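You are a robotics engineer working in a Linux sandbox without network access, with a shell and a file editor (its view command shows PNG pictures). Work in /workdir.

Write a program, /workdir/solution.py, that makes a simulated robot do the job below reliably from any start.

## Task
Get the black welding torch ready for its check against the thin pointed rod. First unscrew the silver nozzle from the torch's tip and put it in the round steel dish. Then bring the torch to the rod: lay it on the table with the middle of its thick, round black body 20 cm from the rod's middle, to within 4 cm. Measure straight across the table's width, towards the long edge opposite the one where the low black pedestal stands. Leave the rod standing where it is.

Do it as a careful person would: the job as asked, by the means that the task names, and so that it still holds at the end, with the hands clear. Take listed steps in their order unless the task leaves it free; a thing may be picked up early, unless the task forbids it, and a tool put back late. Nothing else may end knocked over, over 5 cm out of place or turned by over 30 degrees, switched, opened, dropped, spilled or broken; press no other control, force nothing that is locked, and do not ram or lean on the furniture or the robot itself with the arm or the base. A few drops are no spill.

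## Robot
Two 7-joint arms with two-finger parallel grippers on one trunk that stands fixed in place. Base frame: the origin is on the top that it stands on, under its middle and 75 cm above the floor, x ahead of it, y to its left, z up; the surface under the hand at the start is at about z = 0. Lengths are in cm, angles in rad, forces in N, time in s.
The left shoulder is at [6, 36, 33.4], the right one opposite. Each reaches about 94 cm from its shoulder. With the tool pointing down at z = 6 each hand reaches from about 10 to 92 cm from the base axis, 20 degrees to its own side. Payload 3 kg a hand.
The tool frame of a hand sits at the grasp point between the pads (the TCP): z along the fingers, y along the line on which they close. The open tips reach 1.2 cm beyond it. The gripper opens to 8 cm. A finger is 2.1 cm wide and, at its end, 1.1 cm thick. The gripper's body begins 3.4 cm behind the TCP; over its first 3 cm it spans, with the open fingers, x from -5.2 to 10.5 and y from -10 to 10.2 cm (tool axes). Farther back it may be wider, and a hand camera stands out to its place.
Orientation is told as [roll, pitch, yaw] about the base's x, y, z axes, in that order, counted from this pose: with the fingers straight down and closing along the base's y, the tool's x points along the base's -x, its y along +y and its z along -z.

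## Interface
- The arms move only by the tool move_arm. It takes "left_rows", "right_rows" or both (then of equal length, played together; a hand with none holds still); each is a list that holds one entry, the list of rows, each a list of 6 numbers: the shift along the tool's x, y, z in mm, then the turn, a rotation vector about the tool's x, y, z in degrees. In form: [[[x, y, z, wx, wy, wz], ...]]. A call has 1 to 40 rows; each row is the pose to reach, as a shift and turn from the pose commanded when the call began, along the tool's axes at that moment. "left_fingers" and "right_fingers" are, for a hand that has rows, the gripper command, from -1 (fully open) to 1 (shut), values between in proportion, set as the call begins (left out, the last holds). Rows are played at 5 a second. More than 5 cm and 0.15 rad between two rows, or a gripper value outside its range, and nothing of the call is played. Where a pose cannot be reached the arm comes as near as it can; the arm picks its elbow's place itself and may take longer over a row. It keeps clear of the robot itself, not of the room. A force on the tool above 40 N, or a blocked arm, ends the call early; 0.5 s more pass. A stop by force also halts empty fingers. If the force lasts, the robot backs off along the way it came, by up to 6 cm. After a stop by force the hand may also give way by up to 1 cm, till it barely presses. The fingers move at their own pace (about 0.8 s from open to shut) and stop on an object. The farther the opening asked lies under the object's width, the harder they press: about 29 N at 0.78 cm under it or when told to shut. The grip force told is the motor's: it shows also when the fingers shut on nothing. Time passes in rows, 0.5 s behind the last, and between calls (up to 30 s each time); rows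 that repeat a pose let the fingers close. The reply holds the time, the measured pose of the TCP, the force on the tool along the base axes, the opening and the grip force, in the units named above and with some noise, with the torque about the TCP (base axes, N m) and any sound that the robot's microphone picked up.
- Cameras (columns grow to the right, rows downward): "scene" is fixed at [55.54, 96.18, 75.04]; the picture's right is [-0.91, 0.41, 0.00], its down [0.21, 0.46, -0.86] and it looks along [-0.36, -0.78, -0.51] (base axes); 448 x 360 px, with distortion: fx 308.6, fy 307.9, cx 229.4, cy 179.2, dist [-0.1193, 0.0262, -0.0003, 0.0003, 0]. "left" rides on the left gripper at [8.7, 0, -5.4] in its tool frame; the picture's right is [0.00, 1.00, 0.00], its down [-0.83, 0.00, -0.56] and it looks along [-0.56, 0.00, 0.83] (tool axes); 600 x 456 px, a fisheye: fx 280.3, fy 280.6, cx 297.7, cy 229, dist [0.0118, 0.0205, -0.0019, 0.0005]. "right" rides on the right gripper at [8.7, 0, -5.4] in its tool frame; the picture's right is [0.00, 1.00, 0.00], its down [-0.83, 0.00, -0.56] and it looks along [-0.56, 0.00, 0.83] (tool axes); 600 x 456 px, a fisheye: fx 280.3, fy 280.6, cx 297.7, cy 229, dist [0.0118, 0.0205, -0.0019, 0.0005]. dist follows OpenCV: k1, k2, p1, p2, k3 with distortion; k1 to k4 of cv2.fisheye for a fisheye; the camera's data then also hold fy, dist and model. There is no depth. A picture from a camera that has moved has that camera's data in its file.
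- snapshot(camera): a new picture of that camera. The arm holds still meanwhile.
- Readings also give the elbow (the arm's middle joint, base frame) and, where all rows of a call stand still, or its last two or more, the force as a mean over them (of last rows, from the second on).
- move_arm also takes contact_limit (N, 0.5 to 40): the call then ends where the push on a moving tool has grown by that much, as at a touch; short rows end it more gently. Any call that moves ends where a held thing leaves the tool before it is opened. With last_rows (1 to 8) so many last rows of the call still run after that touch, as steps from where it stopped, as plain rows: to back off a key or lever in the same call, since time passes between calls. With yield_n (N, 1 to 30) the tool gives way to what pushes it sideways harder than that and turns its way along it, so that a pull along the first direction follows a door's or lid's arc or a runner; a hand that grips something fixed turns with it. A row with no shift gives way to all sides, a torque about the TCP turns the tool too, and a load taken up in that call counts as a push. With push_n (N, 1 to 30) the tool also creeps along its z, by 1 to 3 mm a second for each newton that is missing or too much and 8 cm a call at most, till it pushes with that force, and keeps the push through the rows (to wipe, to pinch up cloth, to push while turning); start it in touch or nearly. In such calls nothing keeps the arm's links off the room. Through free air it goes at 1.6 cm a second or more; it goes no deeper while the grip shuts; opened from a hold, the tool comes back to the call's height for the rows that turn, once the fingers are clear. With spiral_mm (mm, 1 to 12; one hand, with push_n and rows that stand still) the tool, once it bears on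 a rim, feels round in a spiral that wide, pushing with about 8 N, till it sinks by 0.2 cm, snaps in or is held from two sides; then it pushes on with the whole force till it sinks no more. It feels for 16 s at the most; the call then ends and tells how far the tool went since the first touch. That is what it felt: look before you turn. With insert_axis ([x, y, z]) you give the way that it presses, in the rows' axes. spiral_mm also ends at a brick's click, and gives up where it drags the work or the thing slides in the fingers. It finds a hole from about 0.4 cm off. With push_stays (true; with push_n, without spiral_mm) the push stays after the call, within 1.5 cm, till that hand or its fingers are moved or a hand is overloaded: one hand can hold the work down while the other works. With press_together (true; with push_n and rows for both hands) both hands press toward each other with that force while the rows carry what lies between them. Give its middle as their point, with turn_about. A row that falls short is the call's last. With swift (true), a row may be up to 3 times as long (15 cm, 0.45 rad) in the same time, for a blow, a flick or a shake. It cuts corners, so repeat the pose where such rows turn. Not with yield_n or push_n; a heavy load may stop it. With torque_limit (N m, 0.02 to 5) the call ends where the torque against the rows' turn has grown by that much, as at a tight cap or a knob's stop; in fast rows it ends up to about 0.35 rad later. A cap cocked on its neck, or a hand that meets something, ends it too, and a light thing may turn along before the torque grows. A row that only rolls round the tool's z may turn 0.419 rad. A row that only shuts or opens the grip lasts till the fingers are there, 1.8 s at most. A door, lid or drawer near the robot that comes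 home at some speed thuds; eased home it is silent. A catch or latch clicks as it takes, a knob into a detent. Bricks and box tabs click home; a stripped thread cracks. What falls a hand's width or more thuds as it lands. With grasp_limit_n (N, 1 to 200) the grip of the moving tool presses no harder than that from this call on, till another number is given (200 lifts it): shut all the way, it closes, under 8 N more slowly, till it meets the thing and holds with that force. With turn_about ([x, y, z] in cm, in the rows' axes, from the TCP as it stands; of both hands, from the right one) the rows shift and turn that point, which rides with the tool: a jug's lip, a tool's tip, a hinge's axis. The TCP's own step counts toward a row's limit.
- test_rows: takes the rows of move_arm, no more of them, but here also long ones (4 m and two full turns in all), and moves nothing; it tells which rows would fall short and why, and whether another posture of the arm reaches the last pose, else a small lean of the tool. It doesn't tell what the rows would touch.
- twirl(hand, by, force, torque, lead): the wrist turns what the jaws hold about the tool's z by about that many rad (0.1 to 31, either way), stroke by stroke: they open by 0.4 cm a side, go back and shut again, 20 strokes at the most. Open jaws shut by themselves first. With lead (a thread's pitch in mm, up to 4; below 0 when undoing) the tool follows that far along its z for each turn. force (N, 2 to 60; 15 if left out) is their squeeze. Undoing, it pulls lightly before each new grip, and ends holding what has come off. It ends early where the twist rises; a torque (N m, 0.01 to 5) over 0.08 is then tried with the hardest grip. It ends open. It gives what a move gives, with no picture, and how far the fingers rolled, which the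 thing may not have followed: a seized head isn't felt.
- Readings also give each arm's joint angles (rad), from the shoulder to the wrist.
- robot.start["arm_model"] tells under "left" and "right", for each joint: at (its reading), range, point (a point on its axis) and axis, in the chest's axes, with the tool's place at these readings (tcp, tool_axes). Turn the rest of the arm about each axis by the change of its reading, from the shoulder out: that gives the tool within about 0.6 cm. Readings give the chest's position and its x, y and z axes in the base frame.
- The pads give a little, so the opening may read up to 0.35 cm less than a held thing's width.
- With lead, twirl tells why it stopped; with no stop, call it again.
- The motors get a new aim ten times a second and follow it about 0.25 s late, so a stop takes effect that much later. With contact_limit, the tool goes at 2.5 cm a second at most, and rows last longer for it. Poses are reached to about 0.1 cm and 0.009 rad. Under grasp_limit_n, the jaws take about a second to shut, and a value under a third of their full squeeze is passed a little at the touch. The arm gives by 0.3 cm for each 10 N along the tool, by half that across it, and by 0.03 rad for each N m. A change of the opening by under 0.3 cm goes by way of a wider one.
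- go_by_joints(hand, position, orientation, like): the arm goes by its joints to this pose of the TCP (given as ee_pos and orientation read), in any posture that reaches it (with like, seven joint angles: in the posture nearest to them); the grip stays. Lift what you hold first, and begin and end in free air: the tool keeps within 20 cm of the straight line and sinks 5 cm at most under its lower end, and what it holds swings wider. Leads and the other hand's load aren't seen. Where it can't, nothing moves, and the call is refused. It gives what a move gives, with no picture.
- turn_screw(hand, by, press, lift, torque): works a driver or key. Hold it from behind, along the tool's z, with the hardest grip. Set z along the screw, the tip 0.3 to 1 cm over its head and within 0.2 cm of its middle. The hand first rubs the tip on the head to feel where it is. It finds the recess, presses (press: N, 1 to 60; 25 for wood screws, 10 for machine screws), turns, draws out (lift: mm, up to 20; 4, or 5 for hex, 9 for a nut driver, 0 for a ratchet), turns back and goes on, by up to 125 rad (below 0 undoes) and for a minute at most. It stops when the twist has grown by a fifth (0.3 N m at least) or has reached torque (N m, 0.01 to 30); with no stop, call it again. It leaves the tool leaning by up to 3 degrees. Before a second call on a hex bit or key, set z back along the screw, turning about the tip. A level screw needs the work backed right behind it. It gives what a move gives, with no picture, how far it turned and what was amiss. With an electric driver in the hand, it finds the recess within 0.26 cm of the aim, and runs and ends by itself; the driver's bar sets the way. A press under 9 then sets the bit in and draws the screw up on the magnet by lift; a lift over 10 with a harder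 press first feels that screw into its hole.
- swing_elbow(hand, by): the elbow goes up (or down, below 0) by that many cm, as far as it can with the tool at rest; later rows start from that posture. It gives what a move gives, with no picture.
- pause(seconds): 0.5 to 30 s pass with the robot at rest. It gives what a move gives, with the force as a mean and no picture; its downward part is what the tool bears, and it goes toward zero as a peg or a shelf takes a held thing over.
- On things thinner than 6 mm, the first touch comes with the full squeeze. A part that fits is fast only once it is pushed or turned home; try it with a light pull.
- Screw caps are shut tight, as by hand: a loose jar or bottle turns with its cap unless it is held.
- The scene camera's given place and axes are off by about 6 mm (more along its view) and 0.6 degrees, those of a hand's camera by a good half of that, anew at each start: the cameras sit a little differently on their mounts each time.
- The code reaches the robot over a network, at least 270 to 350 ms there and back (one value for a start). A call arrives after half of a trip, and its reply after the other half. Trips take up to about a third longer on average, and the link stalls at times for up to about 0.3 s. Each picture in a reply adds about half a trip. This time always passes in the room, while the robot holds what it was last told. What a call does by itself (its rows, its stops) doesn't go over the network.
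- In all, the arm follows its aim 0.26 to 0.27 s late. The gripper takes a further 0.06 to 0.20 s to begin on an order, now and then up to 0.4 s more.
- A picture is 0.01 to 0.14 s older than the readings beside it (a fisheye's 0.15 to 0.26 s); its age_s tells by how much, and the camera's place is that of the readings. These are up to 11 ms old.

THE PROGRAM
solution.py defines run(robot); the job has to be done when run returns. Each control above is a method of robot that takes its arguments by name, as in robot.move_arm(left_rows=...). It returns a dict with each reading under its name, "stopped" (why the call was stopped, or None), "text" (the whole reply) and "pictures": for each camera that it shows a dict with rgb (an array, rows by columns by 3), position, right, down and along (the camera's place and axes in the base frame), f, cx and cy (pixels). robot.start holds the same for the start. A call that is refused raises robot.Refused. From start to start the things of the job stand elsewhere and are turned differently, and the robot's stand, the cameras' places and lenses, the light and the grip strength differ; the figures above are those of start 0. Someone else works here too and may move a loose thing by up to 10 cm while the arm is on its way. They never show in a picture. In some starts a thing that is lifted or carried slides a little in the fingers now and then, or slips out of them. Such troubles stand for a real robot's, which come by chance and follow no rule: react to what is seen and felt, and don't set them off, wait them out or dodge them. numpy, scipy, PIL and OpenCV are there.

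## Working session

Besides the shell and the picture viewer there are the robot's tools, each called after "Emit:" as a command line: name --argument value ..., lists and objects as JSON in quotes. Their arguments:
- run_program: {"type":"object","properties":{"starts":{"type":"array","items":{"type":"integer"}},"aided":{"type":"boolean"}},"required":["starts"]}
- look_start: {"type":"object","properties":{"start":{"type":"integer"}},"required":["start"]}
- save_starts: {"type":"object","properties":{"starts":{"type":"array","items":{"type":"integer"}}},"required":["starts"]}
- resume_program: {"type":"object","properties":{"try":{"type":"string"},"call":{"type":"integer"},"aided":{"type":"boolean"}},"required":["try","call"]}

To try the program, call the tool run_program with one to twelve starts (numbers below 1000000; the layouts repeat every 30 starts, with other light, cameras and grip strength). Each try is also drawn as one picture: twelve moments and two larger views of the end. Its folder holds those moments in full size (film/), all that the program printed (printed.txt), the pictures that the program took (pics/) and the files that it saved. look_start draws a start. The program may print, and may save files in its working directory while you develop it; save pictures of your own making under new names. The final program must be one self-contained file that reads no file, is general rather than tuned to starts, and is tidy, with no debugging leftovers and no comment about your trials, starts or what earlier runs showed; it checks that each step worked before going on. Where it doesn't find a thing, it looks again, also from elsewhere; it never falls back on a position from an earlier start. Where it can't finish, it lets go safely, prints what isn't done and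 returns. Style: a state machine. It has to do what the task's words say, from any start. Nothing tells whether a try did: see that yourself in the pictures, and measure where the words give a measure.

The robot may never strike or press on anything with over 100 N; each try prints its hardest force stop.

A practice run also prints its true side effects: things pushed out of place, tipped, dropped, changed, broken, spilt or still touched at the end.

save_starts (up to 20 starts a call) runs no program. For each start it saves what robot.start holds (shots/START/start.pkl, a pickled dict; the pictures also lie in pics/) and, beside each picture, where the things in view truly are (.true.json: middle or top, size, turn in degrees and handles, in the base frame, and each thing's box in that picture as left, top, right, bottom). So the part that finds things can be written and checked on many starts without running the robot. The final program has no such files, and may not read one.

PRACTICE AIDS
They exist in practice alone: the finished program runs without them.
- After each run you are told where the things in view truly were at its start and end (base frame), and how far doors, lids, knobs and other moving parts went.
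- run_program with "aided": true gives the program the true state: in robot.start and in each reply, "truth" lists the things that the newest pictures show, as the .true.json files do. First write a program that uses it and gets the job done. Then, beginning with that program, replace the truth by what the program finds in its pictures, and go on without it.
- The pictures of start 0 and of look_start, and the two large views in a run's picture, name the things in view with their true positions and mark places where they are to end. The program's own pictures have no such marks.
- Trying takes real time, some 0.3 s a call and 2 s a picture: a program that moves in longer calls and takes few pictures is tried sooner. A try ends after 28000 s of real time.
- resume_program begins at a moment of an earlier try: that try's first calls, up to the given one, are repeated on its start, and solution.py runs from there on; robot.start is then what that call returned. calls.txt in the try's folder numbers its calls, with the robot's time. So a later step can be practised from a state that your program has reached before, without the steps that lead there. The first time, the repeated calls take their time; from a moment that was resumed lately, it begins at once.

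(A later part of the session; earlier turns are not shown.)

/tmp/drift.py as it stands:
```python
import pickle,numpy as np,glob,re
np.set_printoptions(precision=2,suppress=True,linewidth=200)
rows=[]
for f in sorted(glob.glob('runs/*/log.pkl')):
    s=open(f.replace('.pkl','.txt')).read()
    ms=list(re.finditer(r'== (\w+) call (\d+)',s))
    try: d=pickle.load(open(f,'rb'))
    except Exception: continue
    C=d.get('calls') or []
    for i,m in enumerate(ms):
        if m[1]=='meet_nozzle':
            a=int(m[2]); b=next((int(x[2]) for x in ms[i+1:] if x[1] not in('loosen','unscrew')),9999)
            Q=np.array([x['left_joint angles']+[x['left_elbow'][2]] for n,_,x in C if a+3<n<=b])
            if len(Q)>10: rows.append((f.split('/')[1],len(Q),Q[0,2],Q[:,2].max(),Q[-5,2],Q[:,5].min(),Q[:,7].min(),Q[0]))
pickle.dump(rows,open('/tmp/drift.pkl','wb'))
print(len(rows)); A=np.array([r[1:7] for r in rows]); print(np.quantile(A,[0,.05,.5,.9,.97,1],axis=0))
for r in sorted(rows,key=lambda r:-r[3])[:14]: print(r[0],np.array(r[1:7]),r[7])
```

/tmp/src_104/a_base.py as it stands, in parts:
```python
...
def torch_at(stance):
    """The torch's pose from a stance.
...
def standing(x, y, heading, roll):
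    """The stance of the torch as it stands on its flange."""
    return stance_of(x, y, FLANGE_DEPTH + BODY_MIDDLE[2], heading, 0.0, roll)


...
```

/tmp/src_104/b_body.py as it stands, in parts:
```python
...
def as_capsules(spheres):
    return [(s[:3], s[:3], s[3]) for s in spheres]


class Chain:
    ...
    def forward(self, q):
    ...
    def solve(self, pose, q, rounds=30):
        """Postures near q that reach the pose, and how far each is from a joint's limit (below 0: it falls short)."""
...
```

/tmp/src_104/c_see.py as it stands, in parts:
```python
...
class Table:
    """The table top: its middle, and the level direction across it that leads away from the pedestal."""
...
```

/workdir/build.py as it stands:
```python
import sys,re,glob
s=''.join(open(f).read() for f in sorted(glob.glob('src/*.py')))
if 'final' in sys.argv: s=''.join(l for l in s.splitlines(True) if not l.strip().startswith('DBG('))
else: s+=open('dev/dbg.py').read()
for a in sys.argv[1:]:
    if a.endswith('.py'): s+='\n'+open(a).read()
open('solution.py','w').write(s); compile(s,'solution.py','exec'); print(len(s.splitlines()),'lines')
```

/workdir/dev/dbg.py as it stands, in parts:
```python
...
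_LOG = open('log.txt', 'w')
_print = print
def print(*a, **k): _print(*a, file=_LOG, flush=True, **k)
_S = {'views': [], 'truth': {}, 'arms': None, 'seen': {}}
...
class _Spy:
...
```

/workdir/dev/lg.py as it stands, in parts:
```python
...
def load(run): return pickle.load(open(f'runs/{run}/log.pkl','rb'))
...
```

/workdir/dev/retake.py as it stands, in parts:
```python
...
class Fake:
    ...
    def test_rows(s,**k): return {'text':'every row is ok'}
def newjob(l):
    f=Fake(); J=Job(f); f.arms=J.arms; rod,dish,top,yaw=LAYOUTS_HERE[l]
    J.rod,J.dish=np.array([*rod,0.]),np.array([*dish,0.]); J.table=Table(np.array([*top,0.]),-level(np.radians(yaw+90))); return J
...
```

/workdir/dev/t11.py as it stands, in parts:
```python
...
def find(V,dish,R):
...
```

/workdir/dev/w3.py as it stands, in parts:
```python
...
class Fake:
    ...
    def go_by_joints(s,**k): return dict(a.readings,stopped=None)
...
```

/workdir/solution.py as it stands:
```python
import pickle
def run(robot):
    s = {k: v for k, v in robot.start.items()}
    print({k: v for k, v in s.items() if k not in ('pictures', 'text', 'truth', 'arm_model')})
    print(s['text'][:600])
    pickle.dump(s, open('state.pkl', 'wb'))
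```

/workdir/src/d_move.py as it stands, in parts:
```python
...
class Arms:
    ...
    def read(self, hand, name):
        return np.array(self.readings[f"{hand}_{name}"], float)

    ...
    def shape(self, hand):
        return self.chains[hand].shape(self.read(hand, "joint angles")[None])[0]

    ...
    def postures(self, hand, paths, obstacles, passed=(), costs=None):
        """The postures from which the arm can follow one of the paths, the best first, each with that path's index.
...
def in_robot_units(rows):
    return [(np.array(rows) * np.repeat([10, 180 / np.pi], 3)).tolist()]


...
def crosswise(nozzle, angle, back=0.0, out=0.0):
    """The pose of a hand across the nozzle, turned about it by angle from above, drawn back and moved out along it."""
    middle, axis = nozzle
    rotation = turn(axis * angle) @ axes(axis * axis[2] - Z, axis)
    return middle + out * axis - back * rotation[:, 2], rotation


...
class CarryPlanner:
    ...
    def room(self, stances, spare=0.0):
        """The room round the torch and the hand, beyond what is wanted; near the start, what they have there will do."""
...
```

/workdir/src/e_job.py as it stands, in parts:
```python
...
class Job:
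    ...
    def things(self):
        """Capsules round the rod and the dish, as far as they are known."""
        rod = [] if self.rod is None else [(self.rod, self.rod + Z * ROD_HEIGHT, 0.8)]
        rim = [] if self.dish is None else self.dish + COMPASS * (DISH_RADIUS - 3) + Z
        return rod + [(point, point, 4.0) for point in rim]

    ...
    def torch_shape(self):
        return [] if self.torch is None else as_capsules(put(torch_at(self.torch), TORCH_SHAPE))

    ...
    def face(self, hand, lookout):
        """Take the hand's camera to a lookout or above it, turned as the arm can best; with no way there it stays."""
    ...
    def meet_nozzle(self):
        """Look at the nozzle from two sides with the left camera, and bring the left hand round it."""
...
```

```bash
cd /workdir && sed -i "s|    s=open(f.replace('.pkl','.txt')).read()|    if not glob.glob(f.replace('.pkl','.txt')): continue\n    s=open(f.replace('.pkl','.txt')).read()|" /tmp/drift.py && time python3 /tmp/drift.py
```

```text
130
[[ 21.     0.35   0.38  -0.08  -0.21  42.56]
 [ 78.     0.37   0.49   0.45  -0.13  44.33]
 [ 84.     0.45   0.6    0.58   0.34  46.75]
 [ 97.1    0.54   0.81   0.67   0.41  51.69]
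 [109.26   0.64   1.24   0.77   0.47  51.94]
 [145.     0.79   2.29   0.92   0.52  52.17]]
075_start391 [89.    0.46  2.29  0.56  0.3  46.78] [ 0.3   0.09  0.46  2.15  1.99  0.57  1.47 64.07]
075_start390 [92.    0.46  2.2   0.58  0.34 46.78] [ 0.29  0.09  0.46  2.16  1.99  0.58  1.48 64.21]
075_start406 [97.    0.47  1.6   0.53  0.45 44.41] [ 0.27  0.1   0.47  2.15  1.95  0.59  1.49 64.24]
097_start703 [82.    0.62  1.25  0.75 -0.14 43.45] [ 0.31  0.1   0.62  2.06  2.17  0.13  1.4  64.04]
066_start329 [86.    0.48  1.24  0.58 -0.12 44.42] [ 0.45  0.09  0.48  2.04  2.31  0.1   1.28 63.92]
081_start508 [79.    0.41  1.22  0.65 -0.09 50.73] [ 0.5   0.08  0.41  2.08  2.03  0.2   1.52 64.24]
097_start720 [79.    0.75  1.21  0.81 -0.13 44.22] [ 0.19  0.12  0.75  2.04  2.14  0.11  1.4  64.45]
091_start630 [83.    0.66  1.21  0.92 -0.21 44.26] [ 0.26  0.1   0.66  2.07  2.13  0.15  1.42 64.07]
082_start519 [75.    0.79  1.18  0.88 -0.14 44.07] [ 0.14  0.11  0.79  2.05  2.18  0.12  1.36 64.13]
084_start605 [86.    0.46  1.16  0.76 -0.13 50.12] [ 0.46  0.09  0.46  2.06  2.14  0.15  1.43 64.1 ]
082_start527 [90.    0.5   1.04  0.81 -0.16 47.66] [ 0.42  0.09  0.5   2.06  2.13  0.15  1.43 63.87]
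097_start755 [79.    0.47  1.01  0.67 -0.07 51.26] [ 0.45  0.08  0.47  2.07  2.14  0.16  1.43 64.12]
091_start639 [85.    0.48  0.94  0.76 -0.13 48.83] [ 0.45  0.08  0.48  2.07  2.12  0.15  1.46 64.29]
092_start575 [87.    0.42  0.79  0.68 -0.04 51.23] [ 0.5   0.07  0.42  2.08  2.1   0.17  1.48 64.24]
real	0m17.444s
user	0m1.563s
sys	0m2.509s
```

```bash
cd /workdir && python3 - <<'EOF'
import pickle,numpy as np,glob,re
np.set_printoptions(precision=2,suppress=True,linewidth=160)
for r in ('097_start720','091_start630'):
    d=pickle.load(open(f'runs/{r}/log.pkl','rb')); s=open(f'runs/{r}/log.txt').read()
    a=int(re.search(r'== meet_nozzle call (\d+)',s)[1]); b=int(re.search(r'== place_nozzle call (\d+)',s)[1]); print(r, re.search(r'== meet_nozzle.*\n(?:.*postures.*\n)?(.*)',s)[1][-60:])
    for n,name,x in d['calls']:
        if a<n<=a+16 or b-13<=n<=b+1: print(n,name[:4],np.array(x['left_joint angles']),np.array(x['left_elbow']).round(0),np.array(x['left_ee_pos']).round(0))
EOF
```

```text
097_start720 .28  2.04 -0.44] [-0.16  0.73  0.53  1.74  1.38  1.51  1.46]
25 move [-0.49 -0.04  0.24  1.97  0.28  2.04 -0.44] [13. 38. 65.] [43. 39. 40.]
26 go_b [-0.16  0.73  0.52  1.75  1.38  1.52  1.46] [33. 36. 52.] [60. -1. 28.]
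27 move [-0.04  0.72  0.59  1.75  1.48  1.38  1.45] [32. 32. 53.] [ 57. -10.  30.]
29 move [0.19 0.12 0.75 2.04 2.14 0.11 1.4 ] [15. 28. 64.] [ 49. -12.  36.]
31 move [0.28 0.36 0.71 1.82 2.14 0.01 1.32] [21. 26. 61.] [ 52. -17.  33.]
32 move [ 0.38  0.5   0.65  1.67  2.13 -0.03  1.28] [23. 23. 58.] [ 54. -20.  31.]
33 move [ 0.36  0.51  0.68  1.67  2.1  -0.04  1.3 ] [24. 24. 58.] [ 54. -20.  31.]
34 move [ 0.38  0.49  0.65  1.67  2.13 -0.03  1.28] [23. 24. 58.] [ 53. -20.  31.]
35 move [ 0.38  0.49  0.65  1.68  2.14 -0.02  1.27] [24. 24. 58.] [ 53. -20.  31.]
36 move [ 0.4   0.49  0.62  1.67  2.17 -0.02  1.26] [23. 24. 58.] [ 53. -20.  31.]
37 move [0.01 0.83 0.79 1.66 1.47 1.15 1.51] [33. 30. 50.] [ 53. -20.  31.]
38 move [0.01 0.83 0.79 1.65 1.46 1.15 1.51] [33. 30. 51.] [ 53. -20.  31.]
39 move [0.   0.7  0.8  1.76 1.59 0.94 1.47] [31. 30. 54.] [ 54. -20.  31.]
40 move [0.04 0.6  0.81 1.81 1.7  0.73 1.46] [28. 29. 56.] [ 54. -20.  31.]
95 move [-0.04  0.85  0.85  1.66  1.44  1.11  1.5 ] [34. 31. 50.] [ 54. -20.  31.]
96 move [ 0.35  0.51  0.7   1.66  2.13 -0.06  1.26] [24. 24. 58.] [ 54. -20.  31.]
97 move [ 0.33  0.52  0.72  1.65  2.1  -0.07  1.28] [24. 24. 58.] [ 54. -20.  31.]
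98 move [ 0.33  0.52  0.72  1.66  2.1  -0.07  1.28] [24. 24. 58.] [ 54. -20.  31.]
99 move [-0.07  0.9   0.92  1.65  1.38  1.07  1.53] [34. 32. 49.] [ 54. -20.  32.]
100 move [-0.07  0.9   0.92  1.65  1.38  1.07  1.52] [34. 32. 49.] [ 54. -20.  31.]
101 move [ 0.32  0.53  0.73  1.64  2.17 -0.07  1.2 ] [25. 24. 58.] [ 54. -20.  31.]
102 move [ 0.3   0.54  0.76  1.63  2.14 -0.08  1.21] [24. 24. 58.] [ 54. -20.  32.]
103 move [ 0.29  0.55  0.78  1.62  2.12 -0.09  1.22] [25. 24. 57.] [ 54. -20.  32.]
104 move [ 0.27  0.56  0.81  1.61  2.09 -0.1   1.23] [26. 25. 57.] [ 55. -20.  32.]
105 move [ 0.26  0.57  0.82  1.61  2.08 -0.12  1.24] [25. 25. 57.] [ 55. -20.  32.]
106 move [ 0.23  0.59  0.86  1.6   2.05 -0.13  1.24] [26. 25. 57.] [ 55. -20.  33.]
107 move [0.11 0.6  0.76 1.62 1.52 0.59 1.74] [28. 28. 56.] [ 59. -21.  37.]
108 move [-0.2   0.61  0.76  1.77  1.45  1.14  1.63] [30. 35. 56.] [60. -9. 35.]
091_start630 .27  2.04 -0.44] [-0.08  0.72  0.43  1.72  1.41  1.58  1.47]
24 move [-0.3  -0.04  0.07  1.97  0.27  2.04 -0.44] [13. 38. 65.] [43. 39. 40.]
25 go_b [-0.09  0.72  0.44  1.72  1.41  1.57  1.47] [33. 35. 52.] [60. -2. 28.]
26 move [0.02 0.7  0.52 1.73 1.5  1.42 1.47] [32. 31. 53.] [ 57. -11.  30.]
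28 move [0.26 0.1  0.66 2.07 2.13 0.15 1.42] [14. 29. 64.] [ 49. -12.  36.]
30 move [0.32 0.36 0.67 1.83 2.02 0.02 1.46] [21. 26. 61.] [ 52. -17.  33.]
31 move [ 0.41  0.49  0.61  1.69  2.04 -0.01  1.4 ] [23. 23. 58.] [ 54. -20.  31.]
32 move [ 0.41  0.48  0.61  1.69  2.04 -0.01  1.4 ] [23. 23. 58.] [ 54. -20.  31.]
33 move [ 0.41  0.48  0.61  1.69  2.04 -0.01  1.4 ] [23. 23. 58.] [ 54. -20.  31.]
34 move [ 0.41  0.48  0.61  1.69  2.04 -0.01  1.4 ] [23. 23. 58.] [ 54. -20.  31.]
35 move [ 0.41  0.48  0.61  1.69  2.04 -0.01  1.39] [23. 24. 58.] [ 54. -20.  31.]
36 move [ 0.41  0.48  0.61  1.69  2.04 -0.01  1.39] [23. 24. 58.] [ 54. -20.  31.]
37 move [ 0.41  0.48  0.61  1.69  2.04 -0.01  1.39] [23. 24. 58.] [ 54. -20.  31.]
38 move [0.08 0.78 0.69 1.65 1.53 1.2  1.51] [32. 29. 51.] [ 54. -20.  31.]
39 move [0.08 0.78 0.69 1.64 1.53 1.2  1.52] [32. 29. 51.] [ 54. -20.  31.]
98 move [-0.24  1.13  1.21  1.67  1.08  0.85  1.61] [37. 35. 44.] [ 54. -20.  32.]
99 move [ 0.24  0.58  0.84  1.59  2.2  -0.14  1.11] [26. 25. 57.] [ 54. -20.  32.]
100 move [ 0.23  0.6   0.87  1.59  2.19 -0.15  1.11] [26. 25. 57.] [ 54. -20.  32.]
101 move [ 0.23  0.59  0.86  1.58  2.2  -0.15  1.12] [26. 25. 57.] [ 54. -20.  32.]
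102 move [-0.07  0.9   0.91  1.64  1.37  1.07  1.54] [34. 32. 49.] [ 54. -20.  32.]
103 move [-0.07  0.9   0.91  1.64  1.37  1.07  1.53] [34. 31. 49.] [ 54. -20.  32.]
104 move [ 0.27  0.55  0.81  1.66  1.99 -0.1   1.36] [25. 24. 57.] [ 54. -20.  32.]
105 move [ 0.25  0.56  0.84  1.65  1.95 -0.12  1.38] [25. 25. 57.] [ 54. -20.  32.]
106 move [ 0.23  0.58  0.88  1.65  1.92 -0.13  1.39] [26. 25. 57.] [ 54. -20.  32.]
107 move [ 0.2   0.6   0.92  1.64  1.88 -0.16  1.41] [26. 25. 57.] [ 55. -20.  32.]
108 move [ 0.18  0.63  0.96  1.63  1.84 -0.18  1.42] [27. 25. 56.] [ 55. -20.  32.]
109 move [ 0.14  0.66  1.02  1.62  1.8  -0.21  1.42] [28. 26. 56.] [ 55. -20.  33.]
110 move [0.17 0.56 0.68 1.62 1.56 0.62 1.74] [27. 27. 57.] [ 60. -21.  37.]
111 move [-0.13  0.57  0.67  1.77  1.5   1.18  1.63] [29. 34. 56.] [60. -9. 35.]
```

```bash
cd /workdir && python3 build.py && python3 - <<'EOF'
import pickle,numpy as np,collections
rows=pickle.load(open('/tmp/drift.pkl','rb')); G=collections.defaultdict(list)
for r in rows: G[r[0][:3]].append(r[2:7])
for k in G: a=np.array(G[k]); print(k,len(a),'q3 start %.2f  max %.2f/%.2f  q6 min %.2f'%(np.median(a[:,0]),np.median(a[:,1]),a[:,1].max(),np.median(a[:,3])),end=' | ')
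EOF
echo; cat > dev/st1.py <<'EOF'
__name__='x'; exec(open('dev/retake.py').read())
np.set_printoptions(precision=2,suppress=True,linewidth=160)
def DBG(*a): print('  ',*a)
s=pickle.load(open('runs/110_start824/state.pkl','rb'))
J=newjob(14); J.arms.readings=s; J.torch=standing(48,-19,1.5,1.42); J.nozzle_is=IN_HAND
ch=J.arms.chains['left']; q=J.arms.read('left','joint angles')[None]
print('room now',ch.room(q,J.things()+TRUNK), ch.room(q,as_capsules(J.arms.shape('right'))), ch.room(q,J.torch_shape()))
J.face('left',PARKING); print(J.arms.read('left','joint angles'))
EOF
python3 dev/st1.py; cat runs/109_start824/pics/298_left.json | head -c 400; python3 -c "
import json
for n in ('298','1124'): print(json.load(open('/workdir/runs/109_start824/pics/%s_left.json'%n))['position'])"
```

```text
1518 lines
060 1 q3 start 0.53  max 0.63/0.63  q6 min -0.02 | 066 6 q3 start 0.46  max 0.59/1.24  q6 min 0.19 | 068 12 q3 start 0.44  max 0.59/0.72  q6 min 0.35 | 069 4 q3 start 0.46  max 0.63/0.78  q6 min 0.17 | 070 6 q3 start 0.45  max 0.59/0.73  q6 min 0.37 | 071 10 q3 start 0.49  max 0.61/0.64  q6 min 0.37 | 072 7 q3 start 0.52  max 0.62/0.72  q6 min 0.38 | 073 7 q3 start 0.49  max 0.60/0.66  q6 min 0.36 | 074 4 q3 start 0.53  max 0.65/0.67  q6 min 0.35 | 075 6 q3 start 0.47  max 1.15/2.29  q6 min 0.32 | 078 13 q3 start 0.48  max 0.60/0.69  q6 min 0.37 | 081 12 q3 start 0.43  max 0.60/1.22  q6 min 0.36 | 082 13 q3 start 0.43  max 0.60/1.18  q6 min 0.37 | 084 3 q3 start 0.46  max 0.57/1.16  q6 min 0.40 | 087 4 q3 start 0.41  max 0.56/0.62  q6 min 0.39 | 091 6 q3 start 0.45  max 0.55/1.21  q6 min 0.04 | 092 4 q3 start 0.43  max 0.51/0.79  q6 min 0.09 | 093 3 q3 start 0.38  max 0.57/0.68  q6 min 0.04 | 097 7 q3 start 0.45  max 0.53/1.25  q6 min 0.04 | 108 2 q3 start 0.39  max 0.45/0.52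  q6 min 0.09 | 
   mount [-0.26  0.26  0.4 ] 0.68
   mount [-0.4   0.29  0.42] 0.61
room now [18.7] [11.21] [3.66]
   postures 91 [0.98] [8.21] [4.52]
   reach left 6 [-0.73 -0.05  0.48  1.97  0.28  2.04 -0.45]
[-0.73 -0.05  0.48  1.97  0.28  2.04 -0.45]
{"position": [63.37, -2.69, 46.2], "right": [-0.7324, -0.159, 0.662], "down": [-0.6008, 0.6084, -0.5185], "along": [-0.3202, -0.7776, -0.5411], "f": 280.3, "cx": 297.7, "cy": 229.0, "fy": 280.6, "dist": [0.0118, 0.0205, -0.0019, 0.0005], "model": "fisheye", "age_s": 0.171}[63.37, -2.69, 46.2]
[63.37, -2.69, 46.19]
```

```bash
cd /workdir && cat > dev/x_stuck.py <<'EOF'
def boot(robot):
    robot.start = dict(robot.start, pictures={h: robot.snapshot(camera=h)["pictures"][h] for h in HANDS})
    global mounting_error
    mounting_error = lambda *a: np.zeros(3)
    J = Job(_Spy(robot)); _S['arms'] = J.arms
    J.rod, J.dish, J.table = np.array([34.1, -2.2, 0]), np.array([52.1, 45.6, 0]), Table(np.array([30., 10, 0]), -X)
    J.torch, J.nozzle_is = standing(48, -19.2, 1.55, 1.42), IN_HAND
    return J
def show(J, tag): print('MODE', tag, J.arms.read('left', 'joint angles'), J.arms.read('left', 'elbow'), J.arms.read('left', 'ee_pos'))
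def run(robot):
    try:
        pickle.dump(dict(robot.start), open('state.pkl', 'wb'))
        J = boot(robot); show(J, 'start')
        J.face('left', PARKING); show(J, 'faced')
        J.arms.readings = r = J.arms.robot.swing_elbow(hand='left', by=25); print(r['text'][:200]); show(J, 'swung')
        J.face('left', PARKING); show(J, 'faced')
    except Exception: print(traceback.format_exc()[-900:])
    _LOG.close(); _print(open('log.txt').read()[-3500:])
EOF
python3 build.py dev/x_stuck.py
```

```text
1537 lines
```

Emit:
resume_program --try "109_start824" --call 237

```text
start 824: the program ran to its end; ended at 535 s after 23 calls; force stops 0; side effects: torch/cap is still touched; picture: runs/112_start824/film.png
truly, at the start (base frame, cm): welding torch middle [51.9, -26.4, 3.9], turned -19.0 degrees; gas nozzle middle [47.4, -10.9, 1.1], turned -19.0 degrees; steel parts dish middle [52.1, 45.6, 2.1], turned 154.0 degrees; welding table top top [30.0, 10.0, 0.0], turned -90.0 degrees; contact tip middle [51.0, 43.3, 1.7], turned -101.0 degrees; thin pointed rod middle [34.1, -2.2, 6.9], turned -78.0 degrees; contact tip middle [51.7, 44.8, 1.7], turned -106.0 degrees; contact tip middle [52.5, 46.3, 1.7], turned -111.0 degrees
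truly, at the end (base frame, cm): welding torch middle [51.5, -20.1, 14.8], turned -8.0 degrees; gas nozzle middle [57.9, -7.3, 39.0], turned -8.0 degrees; steel parts dish middle [52.1, 45.6, 2.1], turned 154.0 degrees; thin pointed rod middle [34.1, -2.2, 6.9], turned -78.0 degrees
  0.09  1.48 -1.71]
    REFUSED 5 go_by_joints it found no way there; nothing moved
    reach left 10 [-0.9  -0.29  0.19  2.42  0.81  1.91  0.84]
    REFUSED 6 go_by_joints it found no way there; nothing moved
    reach left 12 [-1.37 -0.87  0.46  2.71  1.09  1.94  1.49]
    REFUSED 7 go_by_joints it found no way there; nothing moved
    reach left 0 [ 0.   -1.11 -0.11  2.8   0.09  1.1  -2.47]
    REFUSED 8 go_by_joints it found no way there; nothing moved
    reach left 2 [ 0.48 -0.7  -0.34  2.42 -0.23  1.51 -1.35]
    REFUSED 9 go_by_joints it found no way there; nothing moved
    reach left 12 [ 0.56 -1.64 -1.09  2.82 -0.38  1.13 -3.46]
    REFUSED 10 go_by_joints it found no way there; nothing moved
MODE faced [-0.42  1.43  1.75  1.45  2.61 -0.56 -0.18] [37.96 41.06 39.16] [57.93 -7.37 39.01]
clock: 530.9
left_ee_pos: [57.92, -7.37, 39.01]
left_orientation: [1.342, 0.824, 3.049]
left_force: [0.3, 0.0, -0.4]
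left_moment: [0.02, -0.02, 0.02]
left_gripper_width: 1.89
left_grip_force: 26.9
lef
MODE swung [-0.42  1.41  1.71  1.44  2.69 -0.55 -0.24] [37.45 41.14 39.52] [57.92 -7.37 39.01]
    postures 180 [0.98] [15.58] [9.8]
    reach left 6 [-0.48 -0.04  0.23  1.97  0.28  2.04 -0.44]
    REFUSED 12 go_by_joints it found no way there; nothing moved
    reach left 4 [-0.41 -0.26  0.31  2.09  0.12  1.86 -1.  ]
    REFUSED 13 go_by_joints it found no way there; nothing moved
    reach left 2 [-0.32 -0.68  0.27  2.42  0.12  1.49 -1.73]
    REFUSED 14 go_by_joints it found no way there; nothing moved
    reach left 8 [-0.57 -0.02  0.11  2.07  0.53  2.06  0.14]
    REFUSED 15 go_by_joints it found no way there; nothing moved
    reach left 4 [-1.64  0.97  2.02  2.06 -0.41  2.   -0.19]
    REFUSED 16 go_by_joints it found no way there; nothing moved
    reach left 10 [-0.75 -0.29  0.05  2.42  0.8   1.89  0.86]
    REFUSED 17 go_by_joints it found no way there; nothing moved
    reach left 12 [-1.3  -0.85  0.41  2.71  1.07  1.89  1.51]
    REFUSED 18 go_by_joints it found no way there; nothing moved
    reach left 6 [ 0.34 -0.05 -0.57  1.97  0.26  2.03 -0.41]
    REFUSED 19 go_by_joints it found no way there; nothing moved
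    reach left 4 [ 0.5  -0.28 -0.51  2.09 -0.    1.84 -0.82]
    REFUSED 20 go_by_joints it found no way there; nothing moved
    reach left 0 [-0.05 -1.1  -0.08  2.8   0.13  1.11 -2.51]
    REFUSED 21 go_by_joints it found no way there; nothing moved
MODE faced [-0.42  1.41  1.71  1.44  2.69 -0.55 -0.24] [37.45 41.14 39.52] [57.92 -7.37 39.01]
```

```bash
cd /workdir && python3 - <<'EOF'
s=open('dev/x_stuck.py').read()
a=s.index("        J.face('left', PARKING); show(J, 'faced')"); b=s.index("    except Exception")
s=s[:a]+'''        A = J.arms; ch = A.chains['left']; now = A.read('left', 'joint angles'); goal = np.array([-0.48, -0.04, 0.23, 1.97, 0.28, 2.04, -0.44])
        Q = now + np.linspace(0, 1, 11)[:, None] * (goal - now); P, R = ch.forward(Q)[:2]
        print(P.round(0).tolist())
        print(A.robot.test_rows(left_rows=in_robot_units(A.rows('left', list(zip(P[1:], R[1:])))))['text'][:500])
        def go(k, like=True):
            o = Rotation.from_matrix(R[k] @ TOOL_DOWN).as_euler('xyz')
            try: A.readings = A.robot.go_by_joints(hand='left', position=P[k].tolist(), orientation=o.tolist(), **({'like': Q[k].tolist()} if like else {})); show(J, 'went %d' % k); return True
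            except robot.Refused: return False
        for k in (10, 7, 5, 3, 2, 1):
            print('try', k)
            if go(k) or go(k, False): break
        J.face('left', PARKING); show(J, 'faced')
'''+s[b:]
s=s.replace("_print(open('log.txt').read()[-3500:])","_print(''.join(l for l in open('log.txt') if 'reach left' not in l)[-2500:])")
open('dev/x_stuck2.py','w').write(s)
EOF
python3 build.py dev/x_stuck2.py
```

```text
1546 lines
```

Emit:
resume_program --try "109_start824" --call 237

```text
start 824: the program ran to its end; ended at 535 s after 9 calls; force stops 0; side effects: torch/cap is still touched; picture: runs/113_start824/film.png
truly, at the start (base frame, cm): welding torch middle [51.9, -26.4, 3.9], turned -19.0 degrees; gas nozzle middle [47.4, -10.9, 1.1], turned -19.0 degrees; steel parts dish middle [52.1, 45.6, 2.1], turned 154.0 degrees; welding table top top [30.0, 10.0, 0.0], turned -90.0 degrees; contact tip middle [51.0, 43.3, 1.7], turned -101.0 degrees; thin pointed rod middle [34.1, -2.2, 6.9], turned -78.0 degrees; contact tip middle [51.7, 44.8, 1.7], turned -106.0 degrees; contact tip middle [52.5, 46.3, 1.7], turned -111.0 degrees
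truly, at the end (base frame, cm): welding torch middle [51.5, -20.1, 14.8], turned -8.0 degrees; gas nozzle middle [43.3, 38.8, 39.7], turned -99.0 degrees; steel parts dish middle [52.1, 45.6, 2.1], turned 154.0 degrees; welding table top top [30.0, 10.0, 0.0], turned -90.0 degrees; thin pointed rod middle [34.1, -2.2, 6.9], turned -78.0 degrees
MODE start [-0.42  1.43  1.75  1.45  2.61 -0.56 -0.18] [37.96 41.06 39.16] [57.93 -7.37 39.01]
[[58.0, -7.0, 39.0], [64.0, -8.0, 35.0], [69.0, -7.0, 33.0], [72.0, -5.0, 34.0], [73.0, -3.0, 36.0], [72.0, -0.0, 37.0], [69.0, 4.0, 36.0], [64.0, 11.0, 35.0], [59.0, 20.0, 35.0], [52.0, 30.0, 36.0], [43.0, 39.0, 40.0]]
every row is in reach
try 10
    REFUSED 2 go_by_joints it found no way there; nothing moved
    REFUSED 3 go_by_joints it found no way there; nothing moved
try 7
    REFUSED 4 go_by_joints it found no way there; nothing moved
    REFUSED 5 go_by_joints it found no way there; nothing moved
try 5
MODE went 5 [-0.45  0.69  0.99  1.71  1.45  0.74 -0.31] [30.25 40.04 54.62] [71.93  0.02 36.79]
    postures 192 [0.99] [18.93] [9.85]
MODE faced [-0.76 -0.05  0.51  1.97  0.28  2.05 -0.45] [12.79 37.04 65.11] [43.09 38.9  39.86]
```

```bash
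cd /workdir && for r in 068 075 081 084 087 088 089 090 091 097; do d=$(ls -d runs/${r}_* | head -1); echo $d $(grep -h "starts = np\|^WORK_SPOT\|^STROKE" $d/solution.py | cut -c1-120); done; python3 - <<'EOF'
import pickle,numpy as np
np.set_printoptions(precision=2,suppress=True,linewidth=160)
rows=pickle.load(open('/tmp/drift.pkl','rb'))
for r in rows:
    if r[0][:3] in('066','069','081','082','084','087','091','092','093','097','108') and r[5]<0.25: print(r[0],np.array(r[2:6]),end=' | ')
EOF
```

```text
runs/068_start331 WORK_SPOT, WORK_HEADING = np.array([48.0, -19.0, 0.0]), 1.5 STROKE, STROKE_LEAD, MOST_STROKES = np.radians(60), 0.035, 18 starts = np.radians([-105, 45, -90, 30, -120, 60, -75, 15])
runs/075_start390 WORK_SPOT, WORK_HEADING, HOLD_DOWN = np.array([48.0, -19.0, 0.0]), 1.5, 5.0 STROKE, STROKE_LEAD, MOST_STROKES = np.radians(60), 0.035, 18 starts = np.radians([-105, 45, -90, 30, -120, 60, -75, 15])
runs/081_start508 WORK_SPOT, WORK_HEADING, HOLD_DOWN = np.array([48.0, -19.0, 0.0]), 1.5, 5.0 STROKE, STROKE_LEAD, MOST_STROKES = np.radians(60), 0.035, 18 starts = np.radians([-105, 45, -90, 30, -120, 60, -75, 15])
runs/084_start601 WORK_SPOT, WORK_HEADING, HOLD_DOWN = np.array([48.0, -19.0, 0.0]), 1.5, 5.0 STROKE, STROKE_LEAD, MOST_STROKES = np.radians(60), 0.035, 18 starts = np.radians([-105, 45, -90, 30, -120, 60, -75, 15])
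runs/087_start532 WORK_SPOT, WORK_HEADING, HOLD_DOWN = np.array([48.0, -19.0, 0.0]), 1.5, 5.0 STROKE, STROKE_LEAD, MOST_STROKES = np.radians(60), 0.035, 18 starts = np.radians([-105, 45, -90, 30, -120, 60, -75, 15])
runs/088_start562 WORK_SPOT, WORK_HEADING, HOLD_DOWN = np.array([48.0, -19.0, 0.0]), 1.5, 5.0 STROKE, STROKE_LEAD, MOST_STROKES = np.radians(60), 0.035, 18 starts = np.radians([-105, 45, -90, 30, -120, 60, -75, 15])
runs/089_start562 WORK_SPOT, WORK_HEADING, HOLD_DOWN = np.array([48.0, -19.0, 0.0]), 1.5, 5.0 STROKE, STROKE_LEAD, MOST_STROKES = np.radians(60), 0.035, 18 starts = np.radians([-105, 45, -90, 30, -120, 60, -75, 15])
runs/090_start15 WORK_SPOT, WORK_HEADING, HOLD_DOWN = np.array([48.0, -19.0, 0.0]), 1.5, 5.0 STROKE, STROKE_LEAD, MOST_STROKES = np.radians(60), 0.035, 18 starts = np.radians([-105, 45, -90, 30, -120, 60, -75, 15])
runs/091_start630 WORK_SPOT, WORK_HEADING, HOLD_DOWN = np.array([48.0, -19.0, 0.0]), 1.5, 5.0 STROKE, STROKE_LEAD, MOST_STROKES = np.radians(60), 0.035, 18 starts = np.radians([-105, 45, -90, 30, -120, 60, -75, 15])
runs/097_start605 WORK_SPOT, WORK_HEADING, HOLD_DOWN = np.array([48.0, -19.0, 0.0]), 1.5, 5.0 STROKE, STROKE_LEAD, MOST_STROKES = np.radians(60), 0.035, 18 starts = np.radians([-105, 45, -90, 30, -120, 60, -75, 15])
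066_start305 [0.5  0.62 0.59 0.01] | 066_start306 [0.44 0.55 0.54 0.08] | 066_start329 [ 0.48  1.24  0.58 -0.12] | 069_start203 [ 0.54  0.78  0.7  -0.04] | 069_start335 [ 0.41  0.66  0.59 -0.  ] | 081_start508 [ 0.41  1.22  0.65 -0.09] | 081_start512 [ 0.49  0.78  0.68 -0.03] | 081_start514 [0.43 0.58 0.57 0.04] | 082_start519 [0.5  0.57 0.33 0.03] | 082_start519 [ 0.79  1.18  0.88 -0.14] | 082_start525 [0.41 0.6  0.56 0.01] | 082_start527 [ 0.5   1.04  0.81 -0.16] | 082_start529 [0.38 0.48 0.47 0.08] | 082_start575 [ 0.4   0.68  0.65 -0.01] | 084_start605 [ 0.46  1.16  0.76 -0.13] | 087_start575 [0.35 0.4  0.25 0.11] | 091_start630 [ 0.66  1.21  0.92 -0.21] | 091_start635 [0.42 0.54 0.53 0.05] | 091_start639 [ 0.48  0.94  0.76 -0.13] | 091_start643 [0.45 0.55 0.53 0.03] | 091_start652 [0.45 0.53 0.52 0.05] | 091_start659 [0.41 0.54 0.52 0.12] | 092_start532 [0.45 0.51 0.5  0.07] | 092_start553 [0.44 0.48 0.35 0.1 ] | 092_start562 [0.37 0.51 0.46 0.19] | 092_start575 [ 0.42  0.79  0.68 -0.04] | 093_start562 [0.36 0.46 0.45 0.1 ] | 093_start575 [0.4  0.68 0.62 0.  ] | 093_start605 [0.38 0.57 0.55 0.04] | 097_start605 [0.36 0.49 0.48 0.06] | 097_start695 [0.45 0.51 0.49 0.04] | 097_start703 [ 0.62  1.25  0.75 -0.14] | 097_start712 [0.37 0.44 0.41 0.15] | 097_start720 [ 0.75  1.21  0.81 -0.13] | 097_start725 [0.41 0.53 0.51 0.04] | 097_start755 [ 0.47  1.01  0.67 -0.07] | 108_start801 [0.42 0.52 0.5  0.08] | 108_start813 [0.36 0.38 0.25 0.1 ] | 
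```

```bash
cd /workdir && python3 - <<'EOF'
import pickle,numpy as np,re,collections
np.set_printoptions(precision=2,suppress=True,linewidth=160)
rows=pickle.load(open('/tmp/drift.pkl','rb')); G=collections.defaultdict(list)
for r in rows:
    s=open(f'runs/{r[0]}/log.txt').read()
    m=re.search(r'== meet_nozzle.*\n(?:.*(?:postures|REFUSED).*\n)*\s*reach left (\d+)(.*)',s)
    n=len(re.findall('REFUSED',s[s.index('== meet_nozzle'):].split('nozzle [')[0]))
    G[(r[0][:3]>='091',int(m[1]),n>0)].append((r[2],r[3],r[5],r[6]))
for k in sorted(G): a=np.array(G[k]); print(k,len(a),np.quantile(a,[0,.5,1],axis=0).T.round(2).tolist())
EOF
grep -n -A12 "def meet_nozzle" runs/087_start532/solution.py | tail -9;  grep -n "margin, 0\.\|score" runs/087_start532/solution.py | grep -i "margin" | head -5
```

```text
(False, 0, False) 32 [[0.35, 0.49, 0.79], [0.4, 0.66, 1.24], [-0.16, 0.03, 0.31], [44.07, 51.12, 52.17]]
(False, 4, False) 76 [[0.36, 0.45, 0.56], [0.51, 0.6, 2.29], [0.3, 0.38, 0.52], [42.56, 46.11, 48.39]]
(True, 0, False) 22 [[0.36, 0.42, 0.75], [0.38, 0.54, 1.25], [-0.22, 0.04, 0.19], [43.45, 51.33, 52.03]]
1222-        starts = np.radians([-105, 45, -90, 30, -120, 60, -75, 15])
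1223-        stations = (0, 20, 0), (0, 10, 0), (1, 10, 0), (1, 0, 0), (0, 0, 0), (0.5, 0, 8), (0.2, 12, 6)
1224-        paths = [[crosswise(nozzle, start + STROKE * turned, back, out) for turned, back, out in stations]
1225-                 for start in starts]
1226-        arms.grip("left", 8)
1227-        index = arms.reach("left", paths, self.things(), self.torch_shape())
1228-        self.stroke_start, views = starts[index], []
1229-        for pose in paths[index][1:3]:
1230-            arms.move("left", [pose])
740:        score = np.minimum(margin, 0.5) + np.minimum(room, 5) / 10 - 0.06 * np.linalg.norm(first - now, axis=1)
742:        good = [k for k in np.argsort(-score) if margin[k] > 0.03 and room[k] > 0]
```

```bash
cd /workdir && python3 - <<'EOF'
import glob,numpy as np,re,collections
G=collections.defaultdict(list)
for f in sorted(glob.glob('runs/*/log.txt')):
    s=open(f).read()
    if '== loosen' not in s: continue
    m=re.search(r'== meet_nozzle.*\n(?:.*(?:postures|REFUSED).*\n)*\s*reach left (\d+)(.*)',s)
    if not m: continue
    t=s[s.index('== loosen'):]; t=t[:t.find('== place_nozzle')]
    st=re.findall(r'stroke (\d+) (\S+) \[(.*?)\] (\S+) (\S+)',t)
    if not st: continue
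    G[f.split('/')[1][:3]>='072',int(m[1])].append((f.split('/')[1][:3]+'_'+f.split('/')[1][9:],len(st),sum(float(x[1])!=0 for x in st),float(st[0][4]),t.count('Trouble')))
for k in sorted(G):
    a=G[k]; print(k,len(a),'strokes',sorted(collections.Counter(x[1] for x in a).items()),'grip median',np.median([x[3] for x in a]))
    print('    long:',[x for x in a if x[1]>15 or x[4]])
    print('    weak:',[(x[1],x[3]) for x in a if x[3]<23])
EOF
grep -A14 "== unscrew" runs/075_start391/log.txt | head -0; grep "==\|Trouble\|MODE" runs/075_start391/log.txt | head -14 | cut -c1-100
```

```text
(False, 0) 12 strokes [(13, 6), (14, 3), (15, 1), (17, 1), (18, 1)] grip median 33.900000000000006
    long: [('060_202', 17, 3, 21.1, 0), ('070_346', 18, 3, 28.9, 3)]
    weak: [(17, 21.1)]
(False, 4) 27 strokes [(13, 13), (14, 9), (15, 3), (16, 2)] grip median 29.1
    long: [('070_345', 16, 1, 23.5, 2), ('071_354', 13, 1, 37.7, 1), ('071_356', 16, 1, 26.5, 0)]
    weak: [(14, 20.9), (13, 19.9), (14, 20.8), (15, 21.1)]
(True, 0) 41 strokes [(13, 23), (14, 10), (15, 6), (17, 1), (26, 1)] grip median 30.0
    long: [('075_394', 13, 1, 25.4, 4), ('075_403', 14, 1, 37.9, 1), ('078_502', 26, 7, 25.1, 1), ('082_519', 17, 2, 23.9, 1)]
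    weak: [(14, 20.8), (14, 22.4), (13, 20.5), (14, 20.8), (15, 20.2)]
(True, 4) 48 strokes [(12, 4), (13, 32), (14, 5), (15, 4), (17, 2), (21, 1)] grip median 33.099999999999994
    long: [('074_353', 17, 2, 19.6, 0), ('075_390', 13, 1, 37.4, 1), ('075_391', 13, 1, 43.5, 1), ('075_398', 12, 1, 39.3, 1), ('075_406', 14, 1, 38.4, 1), ('081_540', 17, 1, 39.9, 0), ('082_526', 21, 5, 30.2, 0)]
    weak: [(12, 20.3), (14, 20.0), (17, 19.6), (14, 21.1)]
== survey call 0 t 0.0
== take_torch call 9 t 10.7
== stand_torch call 17 t 35.5
== meet_nozzle call 25 t 65.1
== loosen call 36 t 85.5
== unscrew call 56 t 121.7
MODE nozzle let fall at [30.  25.   1.5]
Trouble: test drop
== recover call 119 t 261.0
== survey call 127 t 286.9
== fetch_nozzle call 136 t 301.4
== place_nozzle call 146 t 331.0
== survey call 158 t 352.5
== take_torch call 167 t 365.4
```

```bash
cd /workdir && python3 build.py && cat > dev/st2.py <<'EOF'
__name__='x'; exec(open('dev/retake.py').read())
np.set_printoptions(precision=2,suppress=True,linewidth=160)
s=pickle.load(open('runs/111_start824/state.pkl','rb'))
for l in (14,0,15,5):
  for roll in (1.42,-1.42):
    J=newjob(l); J.face('left',PARKING); r=dict(J.arms.readings); r.update({k:v for k,v in s.items() if k.startswith('right')}); J.arms.readings=r
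    J.torch=standing(48,-19,1.5,roll); torch=torch_at(J.torch); ch=J.arms.chains['left']
    nozzle = torch[0] + torch[1] @ NOZZLE_MIDDLE, torch[1] @ NOZZLE_AXIS
    stations = (0, 20, 0), (0, 10, 0), (1, 10, 0), (1, 0, 0), (0, 0, 0), (0.5, 0, 8), (0.2, 12, 6)
    out=[]
    for a in (-135,-120,-112,-105,-90,-75,15,30,45,60,75):
        path=[crosswise(nozzle, np.radians(a) + STROKE * t, b, o) for t, b, o in stations]
        P=J.arms.postures('left',[path],J.things(),J.torch_shape())
        if not P: out.append(f'{a}: -'); continue
        q=P[0][0][None]; M=[];Rm=[];Q6=[]
        for p in path:
            q,m=ch.solve((p[0][None],p[1][None]),q,14); M.append(m[0]); Q6.append(q[0,5]); Rm.append(ch.room(q,J.things()+TRUNK+as_capsules(J.arms.shape('right')))[0])
        out.append('%d: m%.2f r%.1f w%.2f'%(a,min(M),min(Rm),min(np.abs(Q6))))
    print(l,roll,' | '.join(out))
EOF
python3 dev/st2.py
```

```text
1518 lines
14 1.42 -135: - | -120: m0.41 r2.9 w0.43 | -112: m0.41 r3.9 w0.22 | -105: m0.39 r4.6 w0.07 | -90: m0.32 r3.1 w0.18 | -75: m0.04 r0.7 w0.14 | 15: - | 30: - | 45: - | 60: - | 75: -
14 -1.42 -135: - | -120: - | -112: - | -105: - | -90: - | -75: - | 15: - | 30: m0.43 r2.4 w0.90 | 45: m0.29 r3.3 w0.60 | 60: m0.10 r3.4 w0.37 | 75: m0.17 r1.6 w0.32
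0 1.42 -135: - | -120: m0.41 r2.9 w0.43 | -112: m0.41 r3.9 w0.22 | -105: m0.39 r4.6 w0.07 | -90: m0.32 r3.1 w0.18 | -75: m0.04 r0.7 w0.14 | 15: - | 30: - | 45: - | 60: - | 75: -
0 -1.42 -135: - | -120: - | -112: - | -105: - | -90: - | -75: - | 15: - | 30: m0.43 r2.4 w0.90 | 45: m0.29 r3.3 w0.60 | 60: m0.10 r3.4 w0.37 | 75: m0.17 r1.6 w0.32
15 1.42 -135: - | -120: m0.41 r2.9 w0.43 | -112: m0.41 r3.9 w0.22 | -105: m0.39 r4.6 w0.07 | -90: m0.32 r3.1 w0.18 | -75: m0.04 r0.7 w0.14 | 15: - | 30: - | 45: - | 60: - | 75: -
15 -1.42 -135: - | -120: - | -112: - | -105: - | -90: - | -75: - | 15: - | 30: m0.43 r2.4 w0.90 | 45: m0.29 r3.3 w0.60 | 60: m0.10 r3.4 w0.37 | 75: m0.17 r1.6 w0.32
5 1.42 -135: - | -120: m0.41 r2.9 w0.43 | -112: m0.41 r3.9 w0.22 | -105: m0.39 r4.6 w0.07 | -90: m0.32 r3.1 w0.18 | -75: m0.04 r0.7 w0.14 | 15: - | 30: - | 45: - | 60: - | 75: -
5 -1.42 -135: - | -120: - | -112: - | -105: - | -90: - | -75: - | 15: - | 30: m0.43 r2.4 w0.90 | 45: m0.29 r3.3 w0.60 | 60: m0.10 r1.9 w0.37 | 75: -
```

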